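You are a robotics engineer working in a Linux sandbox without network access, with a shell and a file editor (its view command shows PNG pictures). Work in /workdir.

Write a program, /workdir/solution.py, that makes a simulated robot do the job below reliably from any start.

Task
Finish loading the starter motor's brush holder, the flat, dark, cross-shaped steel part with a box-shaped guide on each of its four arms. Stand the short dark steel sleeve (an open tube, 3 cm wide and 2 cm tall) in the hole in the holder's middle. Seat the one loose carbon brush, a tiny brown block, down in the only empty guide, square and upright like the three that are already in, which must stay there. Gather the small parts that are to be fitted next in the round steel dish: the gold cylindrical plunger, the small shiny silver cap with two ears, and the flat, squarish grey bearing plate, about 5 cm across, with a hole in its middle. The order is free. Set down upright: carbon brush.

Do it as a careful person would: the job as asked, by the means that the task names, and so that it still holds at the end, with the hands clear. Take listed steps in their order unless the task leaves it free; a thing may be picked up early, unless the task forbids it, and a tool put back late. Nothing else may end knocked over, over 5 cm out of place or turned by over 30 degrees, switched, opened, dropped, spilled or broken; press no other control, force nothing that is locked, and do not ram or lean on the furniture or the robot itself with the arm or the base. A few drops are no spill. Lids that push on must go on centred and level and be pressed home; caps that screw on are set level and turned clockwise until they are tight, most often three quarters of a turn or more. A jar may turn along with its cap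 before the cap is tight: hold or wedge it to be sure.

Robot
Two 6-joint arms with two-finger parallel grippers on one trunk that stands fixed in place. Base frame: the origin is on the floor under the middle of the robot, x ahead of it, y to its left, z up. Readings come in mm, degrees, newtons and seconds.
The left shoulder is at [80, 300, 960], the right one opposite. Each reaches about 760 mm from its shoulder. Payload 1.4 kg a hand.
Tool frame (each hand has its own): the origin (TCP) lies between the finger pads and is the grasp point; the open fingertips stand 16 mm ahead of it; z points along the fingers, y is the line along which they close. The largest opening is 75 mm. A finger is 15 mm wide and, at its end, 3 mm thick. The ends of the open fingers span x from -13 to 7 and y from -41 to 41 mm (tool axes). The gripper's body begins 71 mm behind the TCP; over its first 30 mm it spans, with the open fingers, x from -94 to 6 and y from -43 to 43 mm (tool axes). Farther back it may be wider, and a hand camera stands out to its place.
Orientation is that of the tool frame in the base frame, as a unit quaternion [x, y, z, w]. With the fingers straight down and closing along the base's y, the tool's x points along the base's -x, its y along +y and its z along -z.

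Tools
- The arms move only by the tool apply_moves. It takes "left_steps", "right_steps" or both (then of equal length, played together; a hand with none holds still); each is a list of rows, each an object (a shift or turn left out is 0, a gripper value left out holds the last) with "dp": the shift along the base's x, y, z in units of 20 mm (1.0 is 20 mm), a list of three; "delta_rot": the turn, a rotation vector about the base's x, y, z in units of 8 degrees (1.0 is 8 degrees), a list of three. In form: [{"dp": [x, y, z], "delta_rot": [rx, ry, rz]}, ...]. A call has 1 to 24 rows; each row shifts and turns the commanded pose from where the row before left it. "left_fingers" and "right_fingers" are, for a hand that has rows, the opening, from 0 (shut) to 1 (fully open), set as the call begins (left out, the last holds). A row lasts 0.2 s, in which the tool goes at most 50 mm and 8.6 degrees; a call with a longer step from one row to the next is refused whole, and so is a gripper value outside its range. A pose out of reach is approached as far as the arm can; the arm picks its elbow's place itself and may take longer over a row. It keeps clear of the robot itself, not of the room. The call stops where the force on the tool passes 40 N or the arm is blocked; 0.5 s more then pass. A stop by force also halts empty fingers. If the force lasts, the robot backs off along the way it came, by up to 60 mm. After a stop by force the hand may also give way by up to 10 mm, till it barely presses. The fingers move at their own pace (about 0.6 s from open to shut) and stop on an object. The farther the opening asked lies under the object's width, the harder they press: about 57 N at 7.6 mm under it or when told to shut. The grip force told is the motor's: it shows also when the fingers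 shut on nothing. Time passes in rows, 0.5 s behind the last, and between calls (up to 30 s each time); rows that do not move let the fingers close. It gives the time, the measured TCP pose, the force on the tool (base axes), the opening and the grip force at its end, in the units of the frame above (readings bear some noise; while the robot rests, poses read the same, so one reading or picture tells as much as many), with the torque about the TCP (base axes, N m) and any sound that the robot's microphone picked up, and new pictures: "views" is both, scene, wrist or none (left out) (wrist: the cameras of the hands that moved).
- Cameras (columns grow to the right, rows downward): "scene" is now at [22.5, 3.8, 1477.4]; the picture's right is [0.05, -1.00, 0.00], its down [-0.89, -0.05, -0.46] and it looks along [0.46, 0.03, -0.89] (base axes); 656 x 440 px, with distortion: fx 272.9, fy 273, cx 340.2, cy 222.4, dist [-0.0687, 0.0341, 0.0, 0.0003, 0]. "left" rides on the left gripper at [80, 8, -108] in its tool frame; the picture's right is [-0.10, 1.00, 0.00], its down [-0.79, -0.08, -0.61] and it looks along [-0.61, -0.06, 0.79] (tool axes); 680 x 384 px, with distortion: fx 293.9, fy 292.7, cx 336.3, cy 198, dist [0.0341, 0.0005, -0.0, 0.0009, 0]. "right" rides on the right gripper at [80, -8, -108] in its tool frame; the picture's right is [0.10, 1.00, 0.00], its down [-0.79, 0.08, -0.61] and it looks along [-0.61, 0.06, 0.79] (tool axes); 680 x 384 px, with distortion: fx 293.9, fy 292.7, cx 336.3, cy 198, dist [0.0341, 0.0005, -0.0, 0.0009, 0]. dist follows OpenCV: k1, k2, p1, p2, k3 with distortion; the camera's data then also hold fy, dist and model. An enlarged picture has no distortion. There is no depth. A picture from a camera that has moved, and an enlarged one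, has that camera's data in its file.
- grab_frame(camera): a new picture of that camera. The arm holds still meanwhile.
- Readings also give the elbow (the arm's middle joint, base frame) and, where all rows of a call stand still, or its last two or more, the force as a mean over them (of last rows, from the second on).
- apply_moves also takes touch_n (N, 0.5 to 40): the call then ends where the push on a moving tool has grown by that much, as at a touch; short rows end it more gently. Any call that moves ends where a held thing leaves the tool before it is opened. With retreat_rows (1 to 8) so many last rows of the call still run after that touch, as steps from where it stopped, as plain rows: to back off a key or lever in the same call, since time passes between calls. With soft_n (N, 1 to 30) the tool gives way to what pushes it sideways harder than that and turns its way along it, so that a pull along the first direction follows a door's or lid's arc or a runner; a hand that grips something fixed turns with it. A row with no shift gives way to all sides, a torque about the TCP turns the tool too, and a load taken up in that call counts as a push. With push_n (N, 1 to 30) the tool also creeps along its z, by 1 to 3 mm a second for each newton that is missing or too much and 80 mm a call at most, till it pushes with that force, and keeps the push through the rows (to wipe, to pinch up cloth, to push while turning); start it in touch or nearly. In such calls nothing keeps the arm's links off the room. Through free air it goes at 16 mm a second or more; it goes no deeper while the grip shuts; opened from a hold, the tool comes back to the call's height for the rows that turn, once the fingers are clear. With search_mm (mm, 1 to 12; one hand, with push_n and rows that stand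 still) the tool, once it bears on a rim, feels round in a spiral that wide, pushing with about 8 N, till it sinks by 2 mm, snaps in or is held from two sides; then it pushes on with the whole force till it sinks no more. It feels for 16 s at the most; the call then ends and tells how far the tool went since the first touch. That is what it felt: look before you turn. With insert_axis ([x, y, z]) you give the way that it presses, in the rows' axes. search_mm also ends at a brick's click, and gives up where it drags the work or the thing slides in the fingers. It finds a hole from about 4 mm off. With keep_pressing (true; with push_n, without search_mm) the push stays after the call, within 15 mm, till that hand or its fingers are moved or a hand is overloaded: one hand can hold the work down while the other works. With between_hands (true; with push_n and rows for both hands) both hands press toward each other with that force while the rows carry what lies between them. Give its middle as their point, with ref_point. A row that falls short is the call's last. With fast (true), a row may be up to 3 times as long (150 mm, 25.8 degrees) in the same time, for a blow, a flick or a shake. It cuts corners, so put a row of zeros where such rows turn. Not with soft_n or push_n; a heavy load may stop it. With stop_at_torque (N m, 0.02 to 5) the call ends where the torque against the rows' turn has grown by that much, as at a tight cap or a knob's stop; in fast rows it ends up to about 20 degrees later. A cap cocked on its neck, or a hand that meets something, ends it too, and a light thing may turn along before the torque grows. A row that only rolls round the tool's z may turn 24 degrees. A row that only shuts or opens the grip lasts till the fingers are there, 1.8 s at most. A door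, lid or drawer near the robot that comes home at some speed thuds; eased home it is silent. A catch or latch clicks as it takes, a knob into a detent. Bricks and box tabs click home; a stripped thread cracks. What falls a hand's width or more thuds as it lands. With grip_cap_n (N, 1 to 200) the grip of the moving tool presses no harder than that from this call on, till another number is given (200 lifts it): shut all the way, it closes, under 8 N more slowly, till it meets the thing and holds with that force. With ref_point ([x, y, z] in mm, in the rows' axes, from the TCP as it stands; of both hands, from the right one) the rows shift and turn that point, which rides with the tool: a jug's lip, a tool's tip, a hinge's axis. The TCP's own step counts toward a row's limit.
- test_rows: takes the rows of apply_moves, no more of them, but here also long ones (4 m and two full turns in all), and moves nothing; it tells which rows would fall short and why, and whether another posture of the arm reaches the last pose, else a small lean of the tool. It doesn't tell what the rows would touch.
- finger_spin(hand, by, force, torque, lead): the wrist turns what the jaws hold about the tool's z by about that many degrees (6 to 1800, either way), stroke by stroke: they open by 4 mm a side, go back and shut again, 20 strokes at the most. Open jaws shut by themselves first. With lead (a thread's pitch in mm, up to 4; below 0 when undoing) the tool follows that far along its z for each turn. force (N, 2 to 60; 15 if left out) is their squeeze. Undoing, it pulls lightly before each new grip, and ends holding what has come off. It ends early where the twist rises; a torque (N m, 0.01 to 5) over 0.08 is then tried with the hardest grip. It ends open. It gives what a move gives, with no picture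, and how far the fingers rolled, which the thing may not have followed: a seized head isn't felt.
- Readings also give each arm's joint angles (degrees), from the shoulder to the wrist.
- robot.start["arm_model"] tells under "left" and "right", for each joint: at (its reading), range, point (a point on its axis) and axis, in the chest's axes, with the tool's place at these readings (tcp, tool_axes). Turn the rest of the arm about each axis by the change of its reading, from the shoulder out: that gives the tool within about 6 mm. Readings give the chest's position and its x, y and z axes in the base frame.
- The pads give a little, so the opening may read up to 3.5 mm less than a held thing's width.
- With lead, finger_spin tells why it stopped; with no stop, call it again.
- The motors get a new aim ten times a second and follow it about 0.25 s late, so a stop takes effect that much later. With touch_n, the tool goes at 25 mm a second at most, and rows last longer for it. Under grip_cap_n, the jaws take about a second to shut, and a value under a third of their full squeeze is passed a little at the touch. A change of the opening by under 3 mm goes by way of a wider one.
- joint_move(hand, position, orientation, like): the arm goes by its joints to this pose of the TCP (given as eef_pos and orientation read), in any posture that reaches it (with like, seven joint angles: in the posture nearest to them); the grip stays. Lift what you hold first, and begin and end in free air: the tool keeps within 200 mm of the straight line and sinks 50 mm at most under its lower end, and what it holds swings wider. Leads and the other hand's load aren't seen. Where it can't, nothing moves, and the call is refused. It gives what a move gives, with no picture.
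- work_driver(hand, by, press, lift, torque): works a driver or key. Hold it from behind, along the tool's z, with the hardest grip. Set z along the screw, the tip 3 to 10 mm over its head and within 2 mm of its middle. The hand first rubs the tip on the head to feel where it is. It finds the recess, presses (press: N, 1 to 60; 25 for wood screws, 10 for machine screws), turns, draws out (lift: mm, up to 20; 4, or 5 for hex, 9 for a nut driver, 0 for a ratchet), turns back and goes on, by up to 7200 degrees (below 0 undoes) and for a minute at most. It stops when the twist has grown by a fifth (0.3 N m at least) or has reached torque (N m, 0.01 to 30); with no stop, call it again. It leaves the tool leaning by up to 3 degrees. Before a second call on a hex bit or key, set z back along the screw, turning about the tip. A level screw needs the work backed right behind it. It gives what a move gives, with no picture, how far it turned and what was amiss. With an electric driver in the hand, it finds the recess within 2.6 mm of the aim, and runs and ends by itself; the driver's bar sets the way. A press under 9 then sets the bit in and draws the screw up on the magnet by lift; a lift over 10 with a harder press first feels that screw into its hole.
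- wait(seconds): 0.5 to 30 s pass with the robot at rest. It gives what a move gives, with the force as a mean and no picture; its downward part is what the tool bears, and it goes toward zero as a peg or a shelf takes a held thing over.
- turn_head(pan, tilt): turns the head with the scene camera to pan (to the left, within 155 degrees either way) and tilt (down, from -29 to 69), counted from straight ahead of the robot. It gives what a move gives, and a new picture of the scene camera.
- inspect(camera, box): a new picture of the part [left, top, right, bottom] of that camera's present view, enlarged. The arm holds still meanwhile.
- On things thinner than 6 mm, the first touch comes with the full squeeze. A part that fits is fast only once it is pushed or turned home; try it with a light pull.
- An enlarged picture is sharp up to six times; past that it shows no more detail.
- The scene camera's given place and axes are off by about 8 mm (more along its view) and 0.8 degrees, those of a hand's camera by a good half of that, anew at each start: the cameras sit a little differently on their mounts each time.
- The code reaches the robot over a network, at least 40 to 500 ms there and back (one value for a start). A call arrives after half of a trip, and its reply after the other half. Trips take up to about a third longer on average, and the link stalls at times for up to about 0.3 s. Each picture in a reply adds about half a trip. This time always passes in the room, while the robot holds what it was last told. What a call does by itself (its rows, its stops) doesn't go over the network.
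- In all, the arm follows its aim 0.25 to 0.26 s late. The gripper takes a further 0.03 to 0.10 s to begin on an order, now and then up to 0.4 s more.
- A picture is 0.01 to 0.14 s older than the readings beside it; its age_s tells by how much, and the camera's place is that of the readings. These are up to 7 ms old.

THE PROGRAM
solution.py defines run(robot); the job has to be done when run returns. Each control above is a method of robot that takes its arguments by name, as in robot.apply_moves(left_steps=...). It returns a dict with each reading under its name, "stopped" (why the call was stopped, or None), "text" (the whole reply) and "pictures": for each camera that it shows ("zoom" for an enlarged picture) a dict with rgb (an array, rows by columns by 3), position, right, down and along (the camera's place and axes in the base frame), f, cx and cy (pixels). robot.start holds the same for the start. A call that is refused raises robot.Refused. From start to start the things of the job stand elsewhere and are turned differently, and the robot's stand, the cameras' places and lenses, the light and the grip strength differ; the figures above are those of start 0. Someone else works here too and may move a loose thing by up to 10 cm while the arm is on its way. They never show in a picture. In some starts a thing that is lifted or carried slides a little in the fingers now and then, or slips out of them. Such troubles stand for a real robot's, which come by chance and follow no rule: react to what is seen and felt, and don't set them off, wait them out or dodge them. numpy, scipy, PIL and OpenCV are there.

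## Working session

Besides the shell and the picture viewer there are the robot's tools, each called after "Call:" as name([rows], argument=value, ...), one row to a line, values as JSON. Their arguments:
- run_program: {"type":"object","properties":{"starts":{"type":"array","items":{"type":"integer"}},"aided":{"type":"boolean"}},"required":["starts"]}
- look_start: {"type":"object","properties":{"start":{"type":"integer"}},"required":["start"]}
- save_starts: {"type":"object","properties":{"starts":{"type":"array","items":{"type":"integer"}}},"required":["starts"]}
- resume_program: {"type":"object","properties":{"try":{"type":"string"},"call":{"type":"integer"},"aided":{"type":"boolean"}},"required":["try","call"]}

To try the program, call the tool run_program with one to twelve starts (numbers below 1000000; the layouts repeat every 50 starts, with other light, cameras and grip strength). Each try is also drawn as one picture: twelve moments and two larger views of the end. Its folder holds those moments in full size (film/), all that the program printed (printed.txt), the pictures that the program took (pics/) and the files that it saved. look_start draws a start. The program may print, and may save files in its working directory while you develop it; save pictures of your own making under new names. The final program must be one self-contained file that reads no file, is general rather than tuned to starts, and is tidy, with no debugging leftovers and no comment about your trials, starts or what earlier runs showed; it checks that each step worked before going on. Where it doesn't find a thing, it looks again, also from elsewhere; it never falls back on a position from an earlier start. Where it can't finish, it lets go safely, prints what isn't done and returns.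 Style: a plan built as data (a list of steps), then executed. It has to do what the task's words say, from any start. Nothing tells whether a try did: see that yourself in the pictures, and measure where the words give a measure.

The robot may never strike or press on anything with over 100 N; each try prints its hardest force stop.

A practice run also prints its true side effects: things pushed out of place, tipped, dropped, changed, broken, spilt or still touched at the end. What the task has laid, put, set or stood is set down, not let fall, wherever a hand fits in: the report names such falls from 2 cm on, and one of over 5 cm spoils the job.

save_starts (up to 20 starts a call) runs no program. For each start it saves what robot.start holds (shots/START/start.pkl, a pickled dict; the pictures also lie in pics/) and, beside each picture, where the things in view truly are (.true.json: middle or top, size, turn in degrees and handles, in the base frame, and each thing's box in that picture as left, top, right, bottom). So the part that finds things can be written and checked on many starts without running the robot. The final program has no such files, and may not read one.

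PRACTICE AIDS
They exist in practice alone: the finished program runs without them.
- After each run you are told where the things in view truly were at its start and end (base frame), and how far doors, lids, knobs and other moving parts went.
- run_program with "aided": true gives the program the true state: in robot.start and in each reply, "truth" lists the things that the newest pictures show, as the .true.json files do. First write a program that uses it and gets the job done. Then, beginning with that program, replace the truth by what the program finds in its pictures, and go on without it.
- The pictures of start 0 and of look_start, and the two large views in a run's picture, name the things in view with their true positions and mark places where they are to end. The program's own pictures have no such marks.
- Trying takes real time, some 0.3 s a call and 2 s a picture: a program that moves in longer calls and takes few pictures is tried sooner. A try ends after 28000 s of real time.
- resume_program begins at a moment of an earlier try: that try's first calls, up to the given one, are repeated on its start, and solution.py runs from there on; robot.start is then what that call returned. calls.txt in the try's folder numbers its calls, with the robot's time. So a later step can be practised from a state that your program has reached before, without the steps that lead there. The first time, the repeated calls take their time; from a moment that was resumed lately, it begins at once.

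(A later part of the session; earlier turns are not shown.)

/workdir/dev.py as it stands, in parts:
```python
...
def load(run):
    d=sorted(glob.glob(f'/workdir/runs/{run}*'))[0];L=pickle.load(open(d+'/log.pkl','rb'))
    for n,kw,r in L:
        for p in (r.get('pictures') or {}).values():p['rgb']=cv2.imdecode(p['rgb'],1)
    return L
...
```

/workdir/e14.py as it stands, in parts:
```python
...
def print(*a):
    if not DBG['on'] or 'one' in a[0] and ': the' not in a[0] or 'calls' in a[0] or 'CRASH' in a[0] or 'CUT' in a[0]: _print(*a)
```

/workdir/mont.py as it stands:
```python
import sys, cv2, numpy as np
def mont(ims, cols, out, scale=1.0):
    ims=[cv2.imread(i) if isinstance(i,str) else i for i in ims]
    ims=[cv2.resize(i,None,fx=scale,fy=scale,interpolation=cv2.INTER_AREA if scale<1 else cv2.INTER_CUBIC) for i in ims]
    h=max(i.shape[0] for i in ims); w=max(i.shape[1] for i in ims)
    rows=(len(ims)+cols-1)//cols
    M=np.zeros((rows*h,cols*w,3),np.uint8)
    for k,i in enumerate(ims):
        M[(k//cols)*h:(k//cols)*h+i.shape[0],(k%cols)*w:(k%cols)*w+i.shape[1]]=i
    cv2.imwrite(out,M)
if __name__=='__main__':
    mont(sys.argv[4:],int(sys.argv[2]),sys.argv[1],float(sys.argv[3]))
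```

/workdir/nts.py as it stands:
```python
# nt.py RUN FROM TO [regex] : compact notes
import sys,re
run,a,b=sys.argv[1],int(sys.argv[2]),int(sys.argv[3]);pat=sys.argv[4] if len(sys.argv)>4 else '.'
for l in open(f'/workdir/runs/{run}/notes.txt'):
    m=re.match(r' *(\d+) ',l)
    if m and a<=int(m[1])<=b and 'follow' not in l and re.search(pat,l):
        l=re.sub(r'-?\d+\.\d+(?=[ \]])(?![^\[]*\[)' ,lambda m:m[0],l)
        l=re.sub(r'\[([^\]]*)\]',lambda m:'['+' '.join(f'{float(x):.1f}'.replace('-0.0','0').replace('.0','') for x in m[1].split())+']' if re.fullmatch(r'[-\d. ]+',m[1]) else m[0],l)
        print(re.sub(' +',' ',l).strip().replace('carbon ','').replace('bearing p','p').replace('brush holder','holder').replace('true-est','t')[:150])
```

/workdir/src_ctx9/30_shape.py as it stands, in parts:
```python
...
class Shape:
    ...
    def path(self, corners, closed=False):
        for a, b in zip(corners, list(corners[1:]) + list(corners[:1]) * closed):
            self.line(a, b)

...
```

Call:
run_program(starts=[100,101,102,103,104,105,106,107,108,109,110,111], aided=true)

```text
start 100: the program ran to its end; ended at 630 s after 221 calls; force stops 0; side effects: none; picture: runs/027_start100/film.png
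truly, at the start (base frame, mm): keeper sleeve middle [357.0, -18.0, 809.0], turned -175.0 degrees; bore of the brush holder top [470.0, -100.0, 800.0], turned -90.0 degrees; worn carbon brush middle [328.0, -305.0, 807.0], turned -34.0 degrees; right brush guide top [470.0, -126.0, 803.0], turned -90.0 degrees; solenoid plunger middle [488.0, 50.0, 809.0], turned 4.0 degrees; dish top [486.0, 165.0, 814.0], turned 175.0 degrees; shaft cap middle [565.0, -88.0, 807.0], turned 87.0 degrees; bearing plate middle [345.0, 327.0, 804.0], turned -167.0 degrees; steel parts dish middle [486.0, 165.0, 821.0], turned 175.0 degrees; carbon brush middle [445.0, -100.0, 810.0], turned -90.0 degrees; brush holder middle [470.0, -100.0, 806.0], turned -90.0 degrees; carbon brush middle [496.0, -100.0, 810.0], turned -90.0 degrees; carbon brush middle [470.0, -74.0, 810.0], turned -90.0 degrees; scrap of emery cloth middle [662.0, -165.0, 806.0], its own corners [[646.0, -122.0, 805.0], [642.0, -207.0, 807.0], [679.0, -208.0, 806.0], [682.0, -124.0, 807.0]], 94% lying open; starter armature middle [741.0, -60.0, 834.0], turned -131.0 degrees; green screwdriver middle [755.0, -306.0, 814.0], turned -156.0 degrees
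truly, at the end (base frame, mm): keeper sleeve middle [469.0, -101.0, 809.0], turned 169.0 degrees; bore of the brush holder top [470.0, -100.0, 800.0], turned -90.0 degrees; worn carbon brush middle [470.0, -125.0, 810.0], turned -91.0 degrees; right brush guide top [470.0, -126.0, 803.0], turned -90.0 degrees; solenoid plunger middle [498.0, 197.0, 823.0], turned 3.0 degrees; dish top [486.0, 165.0, 814.0], turned 175.0 degrees; shaft cap middle [511.0, 142.0, 821.0], turned 114.0 degrees; bearing plate middle [456.0, 157.0, 818.0], turned -177.0 degrees; steel parts dish middle [486.0, 165.0, 821.0], turned 175.0 degrees
truly, parts that move: tester switch turns from -18 (shut) to 18 (open) degrees: -17.9 at the start, -17.9 to -17.9 on the way, -17.9 at the end; centre plate turns from 0 (shut) to 360 (open) degrees: 0 at the start, 0 to 0 on the way, 0 at the end; spring coil slides from 0 (shut) to 5 (open) mm: 0 at the start, 0 to 0 on the way, 0 at the end; drive pinion slides from 0 (shut) to 15 (open) mm: -0 at the start, -0 to -0 on the way, -0 at the end; shift fork turns from 0 (shut) to 22 (open) degrees: -0 at the start, -0 to -0 on the way, -0 at the end
lay the bearing plate in the dish: stopped in row 8 (left hand): the held thing left the tool; the commanded pose is now the measured one
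seat the carbon brush in the empty guide: the carbon brush is not where it should be
All steps are done.
221 calls 221 pics 115 wall 837 cpu 110

start 101: the program ran to its end; ended at 722 s after 230 calls; force stops 0; side effects: none; picture: runs/027_start101/film.png
truly, at the start (base frame, mm): keeper sleeve middle [484.0, 79.0, 809.0], turned -4.0 degrees; bore of the brush holder top [570.0, -50.0, 800.0], turned -90.0 degrees; worn carbon brush middle [597.0, -196.0, 807.0], turned 34.0 degrees; right brush guide top [570.0, -76.0, 803.0], turned -90.0 degrees; solenoid plunger middle [450.0, 196.0, 809.0], turned 42.0 degrees; dish top [620.0, 150.0, 814.0], turned -90.0 degrees; shaft cap middle [674.0, -101.0, 807.0], turned 25.0 degrees; bearing plate middle [532.0, 326.0, 804.0], turned 79.0 degrees; steel parts dish middle [620.0, 150.0, 821.0], turned -90.0 degrees; carbon brush middle [545.0, -50.0, 810.0], turned -90.0 degrees; brush holder middle [570.0, -50.0, 806.0], turned -90.0 degrees; carbon brush middle [570.0, -25.0, 810.0], turned -90.0 degrees; carbon brush middle [596.0, -50.0, 810.0], turned -90.0 degrees
truly, at the end (base frame, mm): keeper sleeve middle [571.0, -49.0, 809.0], turned -18.0 degrees; bore of the brush holder top [570.0, -50.0, 800.0], turned -90.0 degrees; worn carbon brush middle [571.0, -76.0, 810.0], turned 90.0 degrees; right brush guide top [570.0, -76.0, 803.0], turned -90.0 degrees; solenoid plunger middle [631.0, 183.0, 823.0], turned -15.0 degrees; dish top [620.0, 150.0, 814.0], turned -90.0 degrees; shaft cap middle [643.0, 129.0, 821.0], turned 57.0 degrees; bearing plate middle [592.0, 140.0, 818.0], turned 24.0 degrees; steel parts dish middle [620.0, 150.0, 821.0], turned -90.0 degrees
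truly, parts that move: tester switch turns from -18 (shut) to 18 (open) degrees: -17.9 at the start, -17.9 to -17.9 on the way, -17.9 at the end; centre plate turns from 0 (shut) to 360 (open) degrees: 0 at the start, 0 to 0 on the way, 0 at the end; shift fork turns from 0 (shut) to 22 (open) degrees: -0 at the start, -0 to -0 on the way, -0 at the end; spring coil slides from 0 (shut) to 5 (open) mm: 0 at the start, 0 to 0 on the way, 0 at the end
All steps are done.
230 calls 230 pics 105 wall 866 cpu 95

start 102: the program did not end by itself; ended at 35 s after 18 calls; force stops 0; side effects: none; picture: runs/027_start102/film.png
truly, at the start (base frame, mm): keeper sleeve middle [399.0, 19.0, 809.0], turned 72.0 degrees; bore of the brush holder top [520.0, -50.0, 800.0], turned -90.0 degrees; worn carbon brush middle [389.0, -127.0, 807.0], turned 125.0 degrees; right brush guide top [520.0, -76.0, 803.0], turned -90.0 degrees; solenoid plunger middle [398.0, 290.0, 809.0], turned -149.0 degrees; dish top [570.0, 150.0, 814.0], turned -90.0 degrees; shaft cap middle [559.0, 27.0, 807.0], turned -137.0 degrees; bearing plate middle [452.0, 400.0, 804.0], turned 44.0 degrees; steel parts dish middle [570.0, 150.0, 821.0], turned -90.0 degrees; carbon brush middle [495.0, -50.0, 810.0], turned -90.0 degrees; brush holder middle [520.0, -50.0, 806.0], turned -90.0 degrees; carbon brush middle [546.0, -50.0, 810.0], turned -90.0 degrees; carbon brush middle [520.0, -24.0, 810.0], turned -90.0 degrees; scrap of emery cloth middle [712.0, -115.0, 806.0], its own corners [[696.0, -72.0, 805.0], [692.0, -157.0, 807.0], [729.0, -158.0, 806.0], [732.0, -74.0, 807.0]], 94% lying open
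truly, at the end (base frame, mm): keeper sleeve middle [399.0, 19.0, 809.0], turned 72.0 degrees; bore of the brush holder top [520.0, -50.0, 800.0], turned -90.0 degrees; worn carbon brush middle [389.0, -127.0, 807.0], turned 125.0 degrees; right brush guide top [520.0, -76.0, 803.0], turned -90.0 degrees; solenoid plunger middle [398.0, 290.0, 809.0], turned -149.0 degrees; dish top [570.0, 150.0, 814.0], turned -90.0 degrees; shaft cap middle [559.0, 27.0, 807.0], turned -137.0 degrees; bearing plate middle [452.0, 400.0, 804.0], turned 44.0 degrees; steel parts dish middle [570.0, 150.0, 821.0], turned -90.0 degrees; carbon brush middle [520.0, -24.0, 810.0], turned -90.0 degrees; carbon brush middle [495.0, -50.0, 810.0], turned -90.0 degrees; tester switch middle [718.0, 582.0, 824.0], turned to -17.9 degrees (shut -18.0, open 18.0); brush holder middle [520.0, -50.0, 806.0], turned -90.0 degrees; spotted rag middle [804.0, 240.0, 807.0], its own corners [[702.0, 350.0, 801.0], [703.0, 143.0, 801.0], [902.0, 152.0, 801.0], [911.0, 328.0, 801.0]], 74% lying open; taped carton middle [755.0, 113.0, 818.0], turned -89.0 degrees; carbon brush middle [546.0, -50.0, 810.0], turned -90.0 degrees
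truly, parts that move: tester switch turns from -18 (shut) to 18 (open) degrees: -17.9 at the start, -17.9 to -17.9 on the way, -17.9 at the end

start 103: the program ran to its end; ended at 559 s after 184 calls; force stops 0; side effects: none; picture: runs/027_start103/film.png
truly, at the start (base frame, mm): keeper sleeve middle [433.0, -94.0, 809.0], turned 46.0 degrees; bore of the brush holder top [520.0, -150.0, 800.0], turned -90.0 degrees; right brush guide top [520.0, -176.0, 803.0], turned -90.0 degrees; solenoid plunger middle [374.0, 137.0, 809.0], turned 106.0 degrees; dish top [570.0, 50.0, 814.0], turned -90.0 degrees; shaft cap middle [636.0, -119.0, 807.0], turned 14.0 degrees; bearing plate middle [499.0, 214.0, 804.0], turned 50.0 degrees; steel parts dish middle [570.0, 50.0, 821.0], turned -90.0 degrees
truly, at the end (base frame, mm): keeper sleeve middle [520.0, -150.0, 809.0], turned 45.0 degrees; bore of the brush holder top [520.0, -150.0, 800.0], turned -90.0 degrees; worn carbon brush middle [520.0, -175.0, 810.0], turned -90.0 degrees; right brush guide top [520.0, -176.0, 803.0], turned -90.0 degrees; solenoid plunger middle [586.0, 79.0, 823.0], turned 154.0 degrees; dish top [570.0, 50.0, 814.0], turned -90.0 degrees; shaft cap middle [587.0, 23.0, 821.0], turned 43.0 degrees; bearing plate middle [542.0, 46.0, 818.0], turned 13.0 degrees; steel parts dish middle [570.0, 50.0, 821.0], turned -90.0 degrees; carbon brush middle [494.0, -150.0, 810.0], turned -90.0 degrees
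truly, parts that move: tester switch turns from -18 (shut) to 18 (open) degrees: -17.9 at the start, -17.9 to -17.9 on the way, -17.9 at the end; drive pinion slides from 0 (shut) to 15 (open) mm: -0 at the start, -0 to -0 on the way, -0 at the end; centre plate turns from 0 (shut) to 360 (open) degrees: 0 at the start, 0 to 0 on the way, 0 at the end; shift fork turns from 0 (shut) to 22 (open) degrees: -0 at the start, -0 to -0 on the way, -0 at the end; spring coil slides from 0 (shut) to 5 (open) mm: 0 at the start, 0 to 0 on the way, 0 at the end
All steps are done.
184 calls 184 pics 94 wall 750 cpu 89

start 104: the program ran to its end; ended at 628 s after 197 calls; force stops 0; side effects: none; picture: runs/027_start104/film.png
truly, at the start (base frame, mm): keeper sleeve middle [444.0, -138.0, 809.0], turned -22.0 degrees; bore of the brush holder top [520.0, -100.0, 800.0], turned -90.0 degrees; worn carbon brush middle [529.0, -339.0, 807.0], turned -72.0 degrees; right brush guide top [520.0, -126.0, 803.0], turned -90.0 degrees; solenoid plunger middle [384.0, 17.0, 809.0], turned -125.0 degrees; dish top [570.0, 100.0, 814.0], turned -90.0 degrees; shaft cap middle [518.0, -26.0, 807.0], turned -156.0 degrees; bearing plate middle [446.0, 196.0, 804.0], turned -157.0 degrees; steel parts dish middle [570.0, 100.0, 821.0], turned -90.0 degrees
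truly, at the end (base frame, mm): keeper sleeve middle [520.0, -100.0, 809.0], turned -7.0 degrees; bore of the brush holder top [519.0, -100.0, 800.0], turned -90.0 degrees; worn carbon brush middle [520.0, -125.0, 810.0], turned 90.0 degrees; right brush guide top [519.0, -126.0, 803.0], turned -90.0 degrees; solenoid plunger middle [585.0, 132.0, 824.0], turned 160.0 degrees; dish top [570.0, 100.0, 814.0], turned -90.0 degrees; shaft cap middle [587.0, 77.0, 821.0], turned -109.0 degrees; bearing plate middle [541.0, 93.0, 818.0], turned 179.0 degrees; steel parts dish middle [570.0, 100.0, 821.0], turned -90.0 degrees
truly, parts that move: tester switch turns from -18 (shut) to 18 (open) degrees: -17.9 at the start, -17.9 to -17.9 on the way, -17.9 at the end; centre plate turns from 0 (shut) to 360 (open) degrees: 0 at the start, 0 to 0 on the way, 0 at the end; spring coil slides from 0 (shut) to 5 (open) mm: 0 at the start, 0 to 0 on the way, 0 at the end
seat the carbon brush in the empty guide: the carbon brush is not where it should be
All steps are done.
197 calls 197 pics 106 wall 837 cpu 113

start 105: the program did not end by itself; ended at 35 s after 18 calls; force stops 0; side effects: none; picture: runs/027_start105/film.png
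truly, at the start (base frame, mm): keeper sleeve middle [330.0, -40.0, 809.0], turned -110.0 degrees; bore of the brush holder top [470.0, -150.0, 800.0], turned -90.0 degrees; worn carbon brush middle [355.0, -339.0, 807.0], turned -4.0 degrees; right brush guide top [470.0, -176.0, 803.0], turned -90.0 degrees; solenoid plunger middle [355.0, 127.0, 809.0], turned -97.0 degrees; dish top [514.0, 2.0, 814.0], turned -180.0 degrees; shaft cap middle [549.0, -155.0, 807.0], turned -136.0 degrees; bearing plate middle [401.0, 248.0, 804.0], turned 175.0 degrees; steel parts dish middle [514.0, 2.0, 821.0], turned -180.0 degrees; carbon brush middle [445.0, -150.0, 810.0], turned -90.0 degrees; carbon brush middle [470.0, -124.0, 810.0], turned -90.0 degrees; brush holder middle [470.0, -150.0, 806.0], turned -90.0 degrees; carbon brush middle [496.0, -150.0, 810.0], turned -90.0 degrees; spotted rag middle [754.0, 140.0, 807.0], its own corners [[652.0, 250.0, 801.0], [653.0, 43.0, 801.0], [852.0, 52.0, 801.0], [861.0, 228.0, 801.0]], 74% lying open; taped carton middle [705.0, 13.0, 818.0], turned -89.0 degrees
truly, at the end (base frame, mm): keeper sleeve middle [330.0, -40.0, 809.0], turned -110.0 degrees; bore of the brush holder top [470.0, -150.0, 800.0], turned -90.0 degrees; worn carbon brush middle [355.0, -339.0, 807.0], turned -4.0 degrees; right brush guide top [470.0, -176.0, 803.0], turned -90.0 degrees; solenoid plunger middle [355.0, 127.0, 809.0], turned -97.0 degrees; dish top [514.0, 2.0, 814.0], turned -180.0 degrees; shaft cap middle [549.0, -155.0, 807.0], turned -136.0 degrees; bearing plate middle [401.0, 248.0, 804.0], turned 175.0 degrees; steel parts dish middle [514.0, 2.0, 821.0], turned -180.0 degrees; spotted rag middle [754.0, 140.0,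 807.0], its own corners [[652.0, 250.0, 801.0], [653.0, 43.0, 801.0], [852.0, 52.0, 801.0], [861.0, 228.0, 801.0]], 74% lying open; carbon brush middle [445.0, -150.0, 810.0], turned -90.0 degrees; brush holder middle [470.0, -150.0, 806.0], turned -90.0 degrees
truly, parts that move: tester switch turns from -18 (shut) to 18 (open) degrees: -17.9 at the start, -17.9 to -17.9 on the way, -17.9 at the end

start 106: the program ran to its end; ended at 690 s after 226 calls; force stops 0; side effects: none; picture: runs/027_start106/film.png
truly, at the start (base frame, mm): keeper sleeve middle [538.0, 75.0, 809.0], turned -4.0 degrees; bore of the brush holder top [520.0, -100.0, 800.0], turned -90.0 degrees; worn carbon brush middle [365.0, -259.0, 807.0], turned 4.0 degrees; right brush guide top [520.0, -126.0, 803.0], turned -90.0 degrees; solenoid plunger middle [457.0, 91.0, 809.0], turned -98.0 degrees; dish top [594.0, 193.0, 814.0], turned -91.0 degrees; shaft cap middle [599.0, -45.0, 807.0], turned 28.0 degrees; bearing plate middle [495.0, 351.0, 804.0], turned 36.0 degrees; steel parts dish middle [594.0, 193.0, 821.0], turned -91.0 degrees; carbon brush middle [495.0, -100.0, 810.0], turned -90.0 degrees; brush holder middle [520.0, -100.0, 806.0], turned -90.0 degrees; carbon brush middle [546.0, -100.0, 810.0], turned -90.0 degrees; carbon brush middle [520.0, -74.0, 810.0], turned -90.0 degrees; scrap of emery cloth middle [712.0, -165.0, 806.0], its own corners [[696.0, -122.0, 805.0], [692.0, -207.0, 807.0], [729.0, -208.0, 806.0], [732.0, -124.0, 807.0]], 94% lying open; starter armature middle [791.0, -60.0, 834.0], turned -131.0 degrees
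truly, at the end (base frame, mm): keeper sleeve middle [519.0, -101.0, 809.0], turned 11.0 degrees; bore of the brush holder top [519.0, -100.0, 800.0], turned -91.0 degrees; worn carbon brush middle [519.0, -126.0, 810.0], turned -91.0 degrees; right brush guide top [519.0, -126.0, 803.0], turned -91.0 degrees; solenoid plunger middle [603.0, 225.0, 823.0], turned -31.0 degrees; dish top [594.0, 193.0, 814.0], turned -91.0 degrees; shaft cap middle [617.0, 172.0, 821.0], turned 80.0 degrees; bearing plate middle [571.0, 177.0, 818.0], turned 7.0 degrees; steel parts dish middle [594.0, 193.0, 821.0], turned -91.0 degrees
truly, parts that move: tester switch turns from -18 (shut) to 18 (open) degrees: -17.9 at the start, -17.9 to -17.9 on the way, -17.9 at the end; centre plate turns from 0 (shut) to 360 (open) degrees: 0 at the start, 0 to 0 on the way, 0 at the end; drive pinion slides from 0 (shut) to 15 (open) mm: -0 at the start, -0 to -0 on the way, -0 at the end; shift fork turns from 0 (shut) to 22 (open) degrees: -0 at the start, -0 to -0 on the way, -0 at the end; spring coil slides from 0 (shut) to 5 (open) mm: 0 at the start, 0 to 0 on the way, 0 at the end
lay the bearing plate in the dish: stopped in row 9 (left hand): the held thing left the tool; the commanded pose is now the measured one
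All steps are done.
226 calls 226 pics 114 wall 947 cpu 147

start 107: the program ran to its end; ended at 691 s after 226 calls; force stops 0; side effects: none; picture: runs/027_start107/film.png
truly, at the start (base frame, mm): keeper sleeve middle [408.0, 6.0, 809.0], turned -147.0 degrees; bore of the brush holder top [520.0, -100.0, 800.0], turned -90.0 degrees; worn carbon brush middle [464.0, -185.0, 807.0], turned 163.0 degrees; right brush guide top [520.0, -126.0, 803.0], turned -90.0 degrees; solenoid plunger middle [444.0, 142.0, 809.0], turned 81.0 degrees; dish top [570.0, 100.0, 814.0], turned -90.0 degrees; shaft cap middle [608.0, -92.0, 807.0], turned 77.0 degrees; steel parts dish middle [570.0, 100.0, 821.0], turned -90.0 degrees; carbon brush middle [495.0, -100.0, 810.0], turned -90.0 degrees; brush holder middle [520.0, -100.0, 806.0], turned -90.0 degrees; carbon brush middle [546.0, -100.0, 810.0], turned -90.0 degrees; carbon brush middle [520.0, -74.0, 810.0], turned -90.0 degrees; scrap of emery cloth middle [712.0, -165.0, 806.0], its own corners [[696.0, -122.0, 805.0], [692.0, -207.0, 807.0], [729.0, -208.0, 806.0], [732.0, -124.0, 807.0]], 94% lying open; starter armature middle [791.0, -60.0, 834.0], turned -131.0 degrees
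truly, at the end (base frame, mm): keeper sleeve middle [520.0, -100.0, 809.0], turned -161.0 degrees; bore of the brush holder top [520.0, -100.0, 800.0], turned -90.0 degrees; worn carbon brush middle [520.0, -126.0, 810.0], turned -90.0 degrees; right brush guide top [520.0, -126.0, 803.0], turned -90.0 degrees; solenoid plunger middle [584.0, 129.0, 824.0], turned 157.0 degrees; dish top [570.0, 100.0, 814.0], turned -90.0 degrees; shaft cap middle [581.0, 77.0, 821.0], turned 71.0 degrees; bearing plate middle [543.0, 94.0, 818.0], turned -3.0 degrees; steel parts dish middle [570.0, 100.0, 821.0], turned -90.0 degrees
truly, parts that move: tester switch turns from -18 (shut) to 18 (open) degrees: -17.9 at the start, -17.9 to -17.9 on the way, -17.9 at the end; spring coil slides from 0 (shut) to 5 (open) mm: 0 at the start, 0 to 0 on the way, 0 at the end; centre plate turns from 0 (shut) to 360 (open) degrees: 0 at the start, 0 to 0 on the way, 0 at the end
lay the cap in the dish: the cap is not where it should be
All steps are done.
226 calls 226 pics 110 wall 866 cpu 109

start 108: the program ran to its end; ended at 1003 s after 371 calls; force stops 0; side effects: carbon brush tipped; picture: runs/027_start108/film.png
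truly, at the start (base frame, mm): keeper sleeve middle [512.0, 149.0, 809.0], turned -175.0 degrees; bore of the brush holder top [570.0, -100.0, 800.0], turned -90.0 degrees; worn carbon brush middle [501.0, -315.0, 807.0], turned 3.0 degrees; right brush guide top [570.0, -126.0, 803.0], turned -90.0 degrees; solenoid plunger middle [452.0, 247.0, 809.0], turned -149.0 degrees; dish top [620.0, 100.0, 814.0], turned -90.0 degrees; shaft cap middle [668.0, -73.0, 807.0], turned 21.0 degrees; bearing plate middle [492.0, 330.0, 804.0], turned -84.0 degrees; steel parts dish middle [620.0, 100.0, 821.0], turned -90.0 degrees; carbon brush middle [545.0, -100.0, 810.0], turned -90.0 degrees; carbon brush middle [570.0, -75.0, 810.0], turned -90.0 degrees; brush holder middle [570.0, -100.0, 806.0], turned -90.0 degrees; carbon brush middle [596.0, -100.0, 810.0], turned -90.0 degrees
truly, at the end (base frame, mm): keeper sleeve middle [571.0, -99.0, 809.0], turned 150.0 degrees; bore of the brush holder top [572.0, -99.0, 800.0], turned -89.0 degrees; worn carbon brush middle [500.0, -313.0, 805.0], turned -169.0 degrees; right brush guide top [572.0, -125.0, 803.0], turned -89.0 degrees; solenoid plunger middle [633.0, 130.0, 824.0], turned 180.0 degrees; dish top [620.0, 100.0, 814.0], turned -90.0 degrees; shaft cap middle [642.0, 77.0, 821.0], turned 90.0 degrees; bearing plate middle [594.0, 93.0, 818.0], turned 0.0 degrees; steel parts dish middle [620.0, 100.0, 821.0], turned -90.0 degrees
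truly, parts that move: tester switch turns from -18 (shut) to 18 (open) degrees: -17.9 at the start, -17.9 to -17.9 on the way, -17.9 at the end; spring coil slides from 0 (shut) to 5 (open) mm: 0 at the start, 0 to 0 on the way, 0 at the end; centre plate turns from 0 (shut) to 360 (open) degrees: 0 at the start, 0 to 0 on the way, 0 at the end
lay the bearing plate in the dish: stopped in row 5 (left hand): the held thing left the tool; the commanded pose is now the measured one
lay the cap in the dish: the cap is not where it should be
seat the carbon brush in the empty guide: stopped in row 8 (right hand): the held thing left the tool; the commanded pose is now the measured one
seat the carbon brush in the empty guide: no hand gets the carbon brush to its place
seat the carbon brush in the empty guide: no hand gets the carbon brush to its place
seat the carbon brush in the empty guide: no hand gets the carbon brush to its place
Not done: seat the carbon brush in the empty guide
371 calls 371 pics 200 wall 1189 cpu 232

start 109: the program ran to its end; ended at 680 s after 208 calls; force stops 0; side effects: none; picture: runs/027_start109/film.png
truly, at the start (base frame, mm): keeper sleeve middle [533.0, -67.0, 809.0], turned -50.0 degrees; bore of the brush holder top [520.0, -150.0, 800.0], turned -90.0 degrees; worn carbon brush middle [471.0, -374.0, 807.0], turned 65.0 degrees; right brush guide top [520.0, -176.0, 803.0], turned -90.0 degrees; solenoid plunger middle [375.0, 42.0, 809.0], turned 9.0 degrees; dish top [570.0, 50.0, 814.0], turned -90.0 degrees; shaft cap middle [593.0, -144.0, 807.0], turned 110.0 degrees; bearing plate middle [574.0, 166.0, 804.0], turned 180.0 degrees; steel parts dish middle [570.0, 50.0, 821.0], turned -90.0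 degrees; carbon brush middle [495.0, -150.0, 810.0], turned -90.0 degrees; brush holder middle [520.0, -150.0, 806.0], turned -90.0 degrees; carbon brush middle [520.0, -125.0, 810.0], turned -90.0 degrees; carbon brush middle [546.0, -150.0, 810.0], turned -90.0 degrees
truly, at the end (base frame, mm): keeper sleeve middle [521.0, -151.0, 809.0], turned 180.0 degrees; bore of the brush holder top [520.0, -150.0, 800.0], turned -90.0 degrees; worn carbon brush middle [521.0, -176.0, 810.0], turned 90.0 degrees; right brush guide top [520.0, -176.0, 803.0], turned -90.0 degrees; solenoid plunger middle [588.0, 80.0, 823.0], turned -24.0 degrees; dish top [570.0, 50.0, 814.0], turned -90.0 degrees; shaft cap middle [589.0, 23.0, 821.0], turned 127.0 degrees; bearing plate middle [541.0, 43.0, 818.0], turned -165.0 degrees; steel parts dish middle [570.0, 50.0, 821.0], turned -90.0 degrees
truly, parts that move: tester switch turns from -18 (shut) to 18 (open) degrees: -17.9 at the start, -17.9 to -17.9 on the way, -17.9 at the end; drive pinion slides from 0 (shut) to 15 (open) mm: -0 at the start, -0 to -0 on the way, -0 at the end; spring coil slides from 0 (shut) to 5 (open) mm: 0 at the start, 0 to 0 on the way, 0 at the end; centre plate turns from 0 (shut) to 360 (open) degrees: 0 at the start, 0 to 0 on the way, 0 at the end; shift fork turns from 0 (shut) to 22 (open) degrees: -0 at the start, -0 to -0 on the way, -0 at the end
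All steps are done.
208 calls 208 pics 101 wall 848 cpu 96

start 110: the program ran to its end; ended at 585 s after 207 calls; force stops 0; side effects: none; picture: runs/027_start110/film.png
truly, at the start (base frame, mm): keeper sleeve middle [318.0, 42.0, 809.0], turned -45.0 degrees; bore of the brush holder top [470.0, -150.0, 800.0], turned -90.0 degrees; worn carbon brush middle [516.0, -255.0, 807.0], turned 67.0 degrees; right brush guide top [470.0, -176.0, 803.0], turned -90.0 degrees; solenoid plunger middle [344.0, 124.0, 809.0], turned -67.0 degrees; dish top [504.0, 83.0, 814.0], turned 13.0 degrees; shaft cap middle [471.0, -58.0, 807.0], turned -178.0 degrees; bearing plate middle [463.0, 216.0, 804.0], turned -54.0 degrees; steel parts dish middle [504.0, 83.0, 821.0], turned 13.0 degrees; carbon brush middle [445.0, -150.0, 810.0], turned -90.0 degrees; carbon brush middle [470.0, -124.0, 810.0], turned -90.0 degrees; brush holder middle [470.0, -150.0, 806.0], turned -90.0 degrees; carbon brush middle [496.0, -150.0, 810.0], turned -90.0 degrees
truly, at the end (base frame, mm): keeper sleeve middle [471.0, -150.0, 809.0], turned -60.0 degrees; bore of the brush holder top [470.0, -150.0, 800.0], turned -90.0 degrees; worn carbon brush middle [471.0, -176.0, 810.0], turned 90.0 degrees; right brush guide top [470.0, -175.0, 803.0], turned -90.0 degrees; solenoid plunger middle [519.0, 113.0, 823.0], turned -46.0 degrees; dish top [504.0, 83.0, 814.0], turned 13.0 degrees; shaft cap middle [525.0, 57.0, 821.0], turned 165.0 degrees; bearing plate middle [476.0, 78.0, 818.0], turned -85.0 degrees; steel parts dish middle [504.0, 83.0, 821.0], turned 13.0 degrees; carbon brush middle [445.0, -150.0, 810.0], turned -90.0 degrees; brush holder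 middle [470.0, -150.0, 806.0], turned -90.0 degrees
truly, parts that move: tester switch turns from -18 (shut) to 18 (open) degrees: -17.9 at the start, -17.9 to -17.9 on the way, -17.9 at the end; centre plate turns from 0 (shut) to 360 (open) degrees: 0 at the start, 0 to 0 on the way, 0 at the end; spring coil slides from 0 (shut) to 5 (open) mm: 0 at the start, 0 to 0 on the way, 0 at the end
seat the carbon brush in the empty guide: the carbon brush is not where it should be
All steps are done.
207 calls 207 pics 113 wall 829 cpu 106

start 111: the program ran to its end; ended at 450 s after 173 calls; force stops 0; side effects: none; picture: runs/027_start111/film.png
truly, at the start (base frame, mm): keeper sleeve middle [370.0, -100.0, 809.0], turned -53.0 degrees; bore of the brush holder top [470.0, -150.0, 800.0], turned -90.0 degrees; worn carbon brush middle [480.0, -231.0, 807.0], turned -100.0 degrees; right brush guide top [470.0, -176.0, 803.0], turned -90.0 degrees; solenoid plunger middle [347.0, 115.0, 809.0], turned 3.0 degrees; dish top [539.0, 151.0, 814.0], turned 78.0 degrees; shaft cap middle [501.0, -60.0, 807.0], turned -43.0 degrees; bearing plate middle [379.0, 245.0, 804.0], turned -45.0 degrees; steel parts dish middle [539.0, 151.0, 821.0], turned 78.0 degrees; carbon brush middle [445.0, -150.0, 810.0], turned -90.0 degrees; carbon brush middle [470.0, -124.0, 810.0], turned -90.0 degrees; brush holder middle [470.0, -150.0, 806.0], turned -90.0 degrees; carbon brush middle [496.0, -150.0, 810.0], turned -90.0 degrees
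truly, at the end (base frame, mm): keeper sleeve middle [470.0, -150.0, 809.0], turned -45.0 degrees; bore of the brush holder top [470.0, -150.0, 800.0], turned -90.0 degrees; worn carbon brush middle [470.0, -175.0, 810.0], turned -91.0 degrees; right brush guide top [470.0, -176.0, 803.0], turned -90.0 degrees; solenoid plunger middle [549.0, 182.0, 823.0], turned -17.0 degrees; dish top [539.0, 151.0, 814.0], turned 78.0 degrees; shaft cap middle [560.0, 131.0, 821.0], turned -46.0 degrees; bearing plate middle [512.0, 144.0, 818.0], turned -17.0 degrees; steel parts dish middle [539.0, 151.0, 821.0], turned 78.0 degrees; carbon brush middle [445.0, -150.0, 810.0], turned -90.0 degrees; brush holder middle [470.0, -150.0, 806.0], turned -90.0 degrees; carbon brush middle [496.0, -150.0, 810.0], turned -90.0 degrees
truly, parts that move: tester switch turns from -18 (shut) to 18 (open) degrees: -17.9 at the start, -17.9 to -17.9 on the way, -17.9 at the end; centre plate turns from 0 (shut) to 360 (open) degrees: 0 at the start, 0 to 0 on the way, 0 at the end; drive pinion slides from 0 (shut) to 15 (open) mm: -0 at the start, -0 to -0 on the way, -0 at the end; shift fork turns from 0 (shut) to 22 (open) degrees: -0 at the start, -0 to -0 on the way, -0 at the end; spring coil slides from 0 (shut) to 5 (open) mm: 0 at the start, 0 to 0 on the way, 0 at the end
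All steps are done.
173 calls 173 pics 91 wall 656 cpu 79
```

```bash
cd /workdir; ls -la runs/027_start102 runs/027_start105; cat runs/027_start102/printed.txt; tail -5 runs/027_start102/calls.txt | cut -c1-250; tail -3 runs/027_start105/calls.txt | cut -c1-250; free -m; cat /sys/fs/cgroup/memory.max /sys/fs/cgroup/memory.events 2>/dev/null; dmesg 2>/dev/null | tail -8
```

```text
runs/027_start102:
total 10596
drwxr-xr-x   4 agent agent    4096 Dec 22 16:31 .
drwxr-xr-x 107 agent agent    4096 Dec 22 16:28 ..
-rw-r--r--   1 agent agent     339 Jan  1  1970 calls.txt
-rw-r--r--   1 agent agent 9353760 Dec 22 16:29 cp13.pkl
drwxr-xr-x   2 agent agent    4096 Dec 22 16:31 film
-rw-r--r--   1 agent agent 1371203 Jan  1  1970 film.png
drwxr-xr-x   2 agent agent    4096 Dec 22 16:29 pics
-rw-r--r--   1 agent agent       0 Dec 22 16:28 printed.txt
-rw-r--r--   1 agent agent   99327 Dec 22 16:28 solution.py

runs/027_start105:
total 10692
drwxr-xr-x   4 agent agent    4096 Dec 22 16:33 .
drwxr-xr-x 107 agent agent    4096 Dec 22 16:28 ..
-rw-r--r--   1 agent agent     339 Jan  1  1970 calls.txt
-rw-r--r--   1 agent agent 9353760 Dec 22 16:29 cp13.pkl
drwxr-xr-x   2 agent agent    4096 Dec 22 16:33 film
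-rw-r--r--   1 agent agent 1468635 Jan  1  1970 film.png
drwxr-xr-x   2 agent agent    4096 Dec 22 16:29 pics
-rw-r--r--   1 agent agent       0 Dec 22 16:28 printed.txt
-rw-r--r--   1 agent agent   99327 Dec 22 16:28 solution.py
14 30.0 s apply_moves
15 32.2 s apply_moves
16 32.2 s inspect
17 34.5 s apply_moves
18 34.6 s inspect
16 32.1 s inspect
17 34.4 s apply_moves
18 34.5 s inspect
               total        used        free      shared  buff/cache   available
Mem:            3984         315        3714          13         157        3669
Swap:              0           0           0
```

```bash
cd /workdir && grep -nE 'SETBACK|route' runs/027_start108/notes.txt | cut -c1-200; python nts.py 027_start108 135 190 'brush|SETB' | cut -c1-200
```

```text
12: 12 route bearing plate 2.13 left lean 30 closing 96 dish [-24.00 -16.00  13.00] -60
30: 34 SETBACK lay the bearing plate in the dish stopped in row 5 (left hand): the held thing left the tool; the commanded pose is now the measured one
41: 46 route bearing plate 1.17 left lean 30 closing 5 dish [-24.00 -16.00  13.00] 20
65: 70 route cap 2.9 right lean 49 closing 104 [530.00 -15.00 800.00] 30
91:100 route cap 1.24 left lean 42 closing 64 dish [ 28.00 -16.00  13.00] 60
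99:110 SETBACK lay the cap in the dish the cap is not where it should be
110:123 route cap 1.33 left lean 42 closing 40 dish [ 28.00 -16.00  13.00] 80
134:147 route plunger 0.97 left lean 37 closing 121 dish [  0.00  32.00  13.00] -160
158:170 route carbon brush 2.71 right lean 10 closing 93 [ 495.00 -330.00  800.00] 60
178:189 SETBACK seat the carbon brush in the empty guide stopped in row 8 (right hand): the held thing left the tool; the commanded pose is now the measured one
195:208 SETBACK seat the carbon brush in the empty guide no hand gets the carbon brush to its place
205:218 route sleeve 2.31 left lean 49 closing 60 [ 460.00   20.00  800.00] -30
226:239 route sleeve 1.03 right lean -35 closing -120 brush holder [ 0.00  0.00  0.00] 45
330:319 SETBACK seat the carbon brush in the empty guide no hand gets the carbon brush to its place
362:344 SETBACK seat the carbon brush in the empty guide no hand gets the carbon brush to its place
170 route brush 2.71 right lean 10 closing 93 [495 -330 800] 60
176 sight brush 0.69 [-0.2 -0.2 0 -0.1 0 -0.6] | t [-6.4 5.5 0 0.3]
179 sight brush 0.7 [0 0.4 0 0 0 0.2] | t [-6.5 5 0 0.1]
188 load brush 0.77 [-0.5 -0.1 0.1 0 0.3 0] 10.5 | t [-7.9 5.4 0.7 0]
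189 SETBACK seat the brush in the empty guide stopped in row 8 (right hand): the held thing left the tool; the commanded pose is now the measured one
```

```bash
cd /workdir && cat dev.py | head -60; cat > t54.py <<'EOF'
import pickle,glob,numpy as np,os
for d in sorted(glob.glob('runs/0[12]*')):
    if not os.path.exists(d+'/log.pkl') or d[5:8] in('025','026','019','021','022','018'): continue
    L=pickle.load(open(d+'/log.pkl','rb'));g=None;n=0
    for i,(name,kw,r) in enumerate(L):
        for h in('left','right'):
            if h+'_fingers' in kw and r.get(h+'_grip_force',0)>3: 
                if g is None or i>g[0]+1: n+=1
                g=(i,r['clock'],np.array(r[h+'_eef_pos']),r[h+'_gripper_width'],h)
        if r.get('stopped') and 'left the tool' in r['stopped'] and g:
            print(d[5:],'grip#',n,'w',g[3],'calls',i-g[0],'dt',round(r['clock']-g[1],1),'moved',np.round(np.array(r[g[4]+'_eef_pos'])-g[2]))
EOF
python t54.py
```

```text
import glob,pickle,os
for _f in sorted(glob.glob('/workdir/src/*.py')): exec(compile(open(_f).read(),_f,'exec'))
from mont import mont
np.set_printoptions(precision=2,suppress=True,linewidth=200,floatmode='fixed',sign=' ')
def draw(view,items,z=2,crop=None,gain=1.4):
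    im=cv2.resize(cv2.convertScaleAbs(view.rgb[...,::-1],alpha=gain),None,fx=z,fy=z,interpolation=cv2.INTER_CUBIC);allp=[]
    for it,col in zip(items,[(0,255,0),(0,255,255),(255,255,0),(255,0,255),(0,0,255),(255,128,0)]*3):
        P=it[0].seen(it[1],view.eye,it[2] if len(it)>2 else ())[0]
        if not len(P):continue
        uv=(view.project(P)+.5)*z-.5;allp.append(uv)
        for u,v in uv:
            if abs(u)<1e4 and abs(v)<1e4: cv2.circle(im,(int(u*16),int(v*16)),12,col,-1,cv2.LINE_AA,4)
    if crop:
        c=np.vstack(allp);c=(c.min(0)+c.max(0))/2
        im=cv2.getRectSubPix(im,crop,(float(c[0]),float(c[1])))
    return im
def load(run):
    d=sorted(glob.glob(f'/workdir/runs/{run}*'))[0];L=pickle.load(open(d+'/log.pkl','rb'))
    for n,kw,r in L:
        for p in (r.get('pictures') or {}).values():p['rgb']=cv2.imdecode(p['rgb'],1)
    return L
def looks(run,tag=None,L=None):
    """yields n,tag,view,fitT,others(T list),truth for the close-ups of a run"""
    d=sorted(glob.glob(f'/workdir/runs/{run}*'))[0];L=L or pickle.load(open(d+'/log.pkl','rb'));tr={};at=[];w=[];W={}
    for n,kw,r in L:
        for t in r.get('truth') or []: tr[t['name']]=t
        W.update({k:v for k,v in r.items() if k.endswith('gripper_width')})
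        at.append(dict(tr));w.append(W.get(kw.get('camera','')+'_gripper_width'))
    for n,tg,VT,T,oth in pickle.load(open(d+'/views.pkl','rb')):
        if tag and tg!=tag: continue
        p=dict(L[n][2]['pictures']['zoom']);p['rgb']=cv2.imdecode(p['rgb'],1);v=View(p);v.T=VT;v.width=w[n]
        yield n,tg,v,T,oth,at[n]
011_start0 grip# 1 w 42.2 calls 44 dt 111.0 moved [-107.  158.  184.]
014_start13 grip# 1 w 42.4 calls 1 dt 2.5 moved [ 2.  1. 24.]
014_start13 grip# 2 w 42.5 calls 3 dt 3.0 moved [ 3.  1. 25.]
014_start13 grip# 3 w 42.2 calls 3 dt 5.3 moved [  69. -210.   50.]
014_start14 grip# 1 w 48.8 calls 3 dt 5.1 moved [  47. -193.   51.]
014_start16 grip# 1 w 49.3 calls 4 dt 10.1 moved [  69. -213.   65.]
014_start4 grip# 5 w 30.0 calls 22 dt 44.3 moved [75. 49. 36.]
020_start64 grip# 1 w 48.7 calls 3 dt 8.4 moved [  44. -168.   49.]
020_start77 grip# 11 w 29.1 calls 3 dt 6.4 moved [-2.  2. 26.]
024_start58 grip# 1 w 48.9 calls 1 dt 1.2 moved [4. 0. 9.]
027_start100 grip# 1 w 42.4 calls 1 dt 2.5 moved [ 5.  1. 22.]
027_start106 grip# 1 w 42.0 calls 10 dt 52.5 moved [  74. -176.   39.]
027_start108 grip# 1 w 48.5 calls 3 dt 5.5 moved [  8. -16.  25.]
027_start108 grip# 6 w 10.5 calls 3 dt 5.5 moved [-3. -3. 18.]
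```

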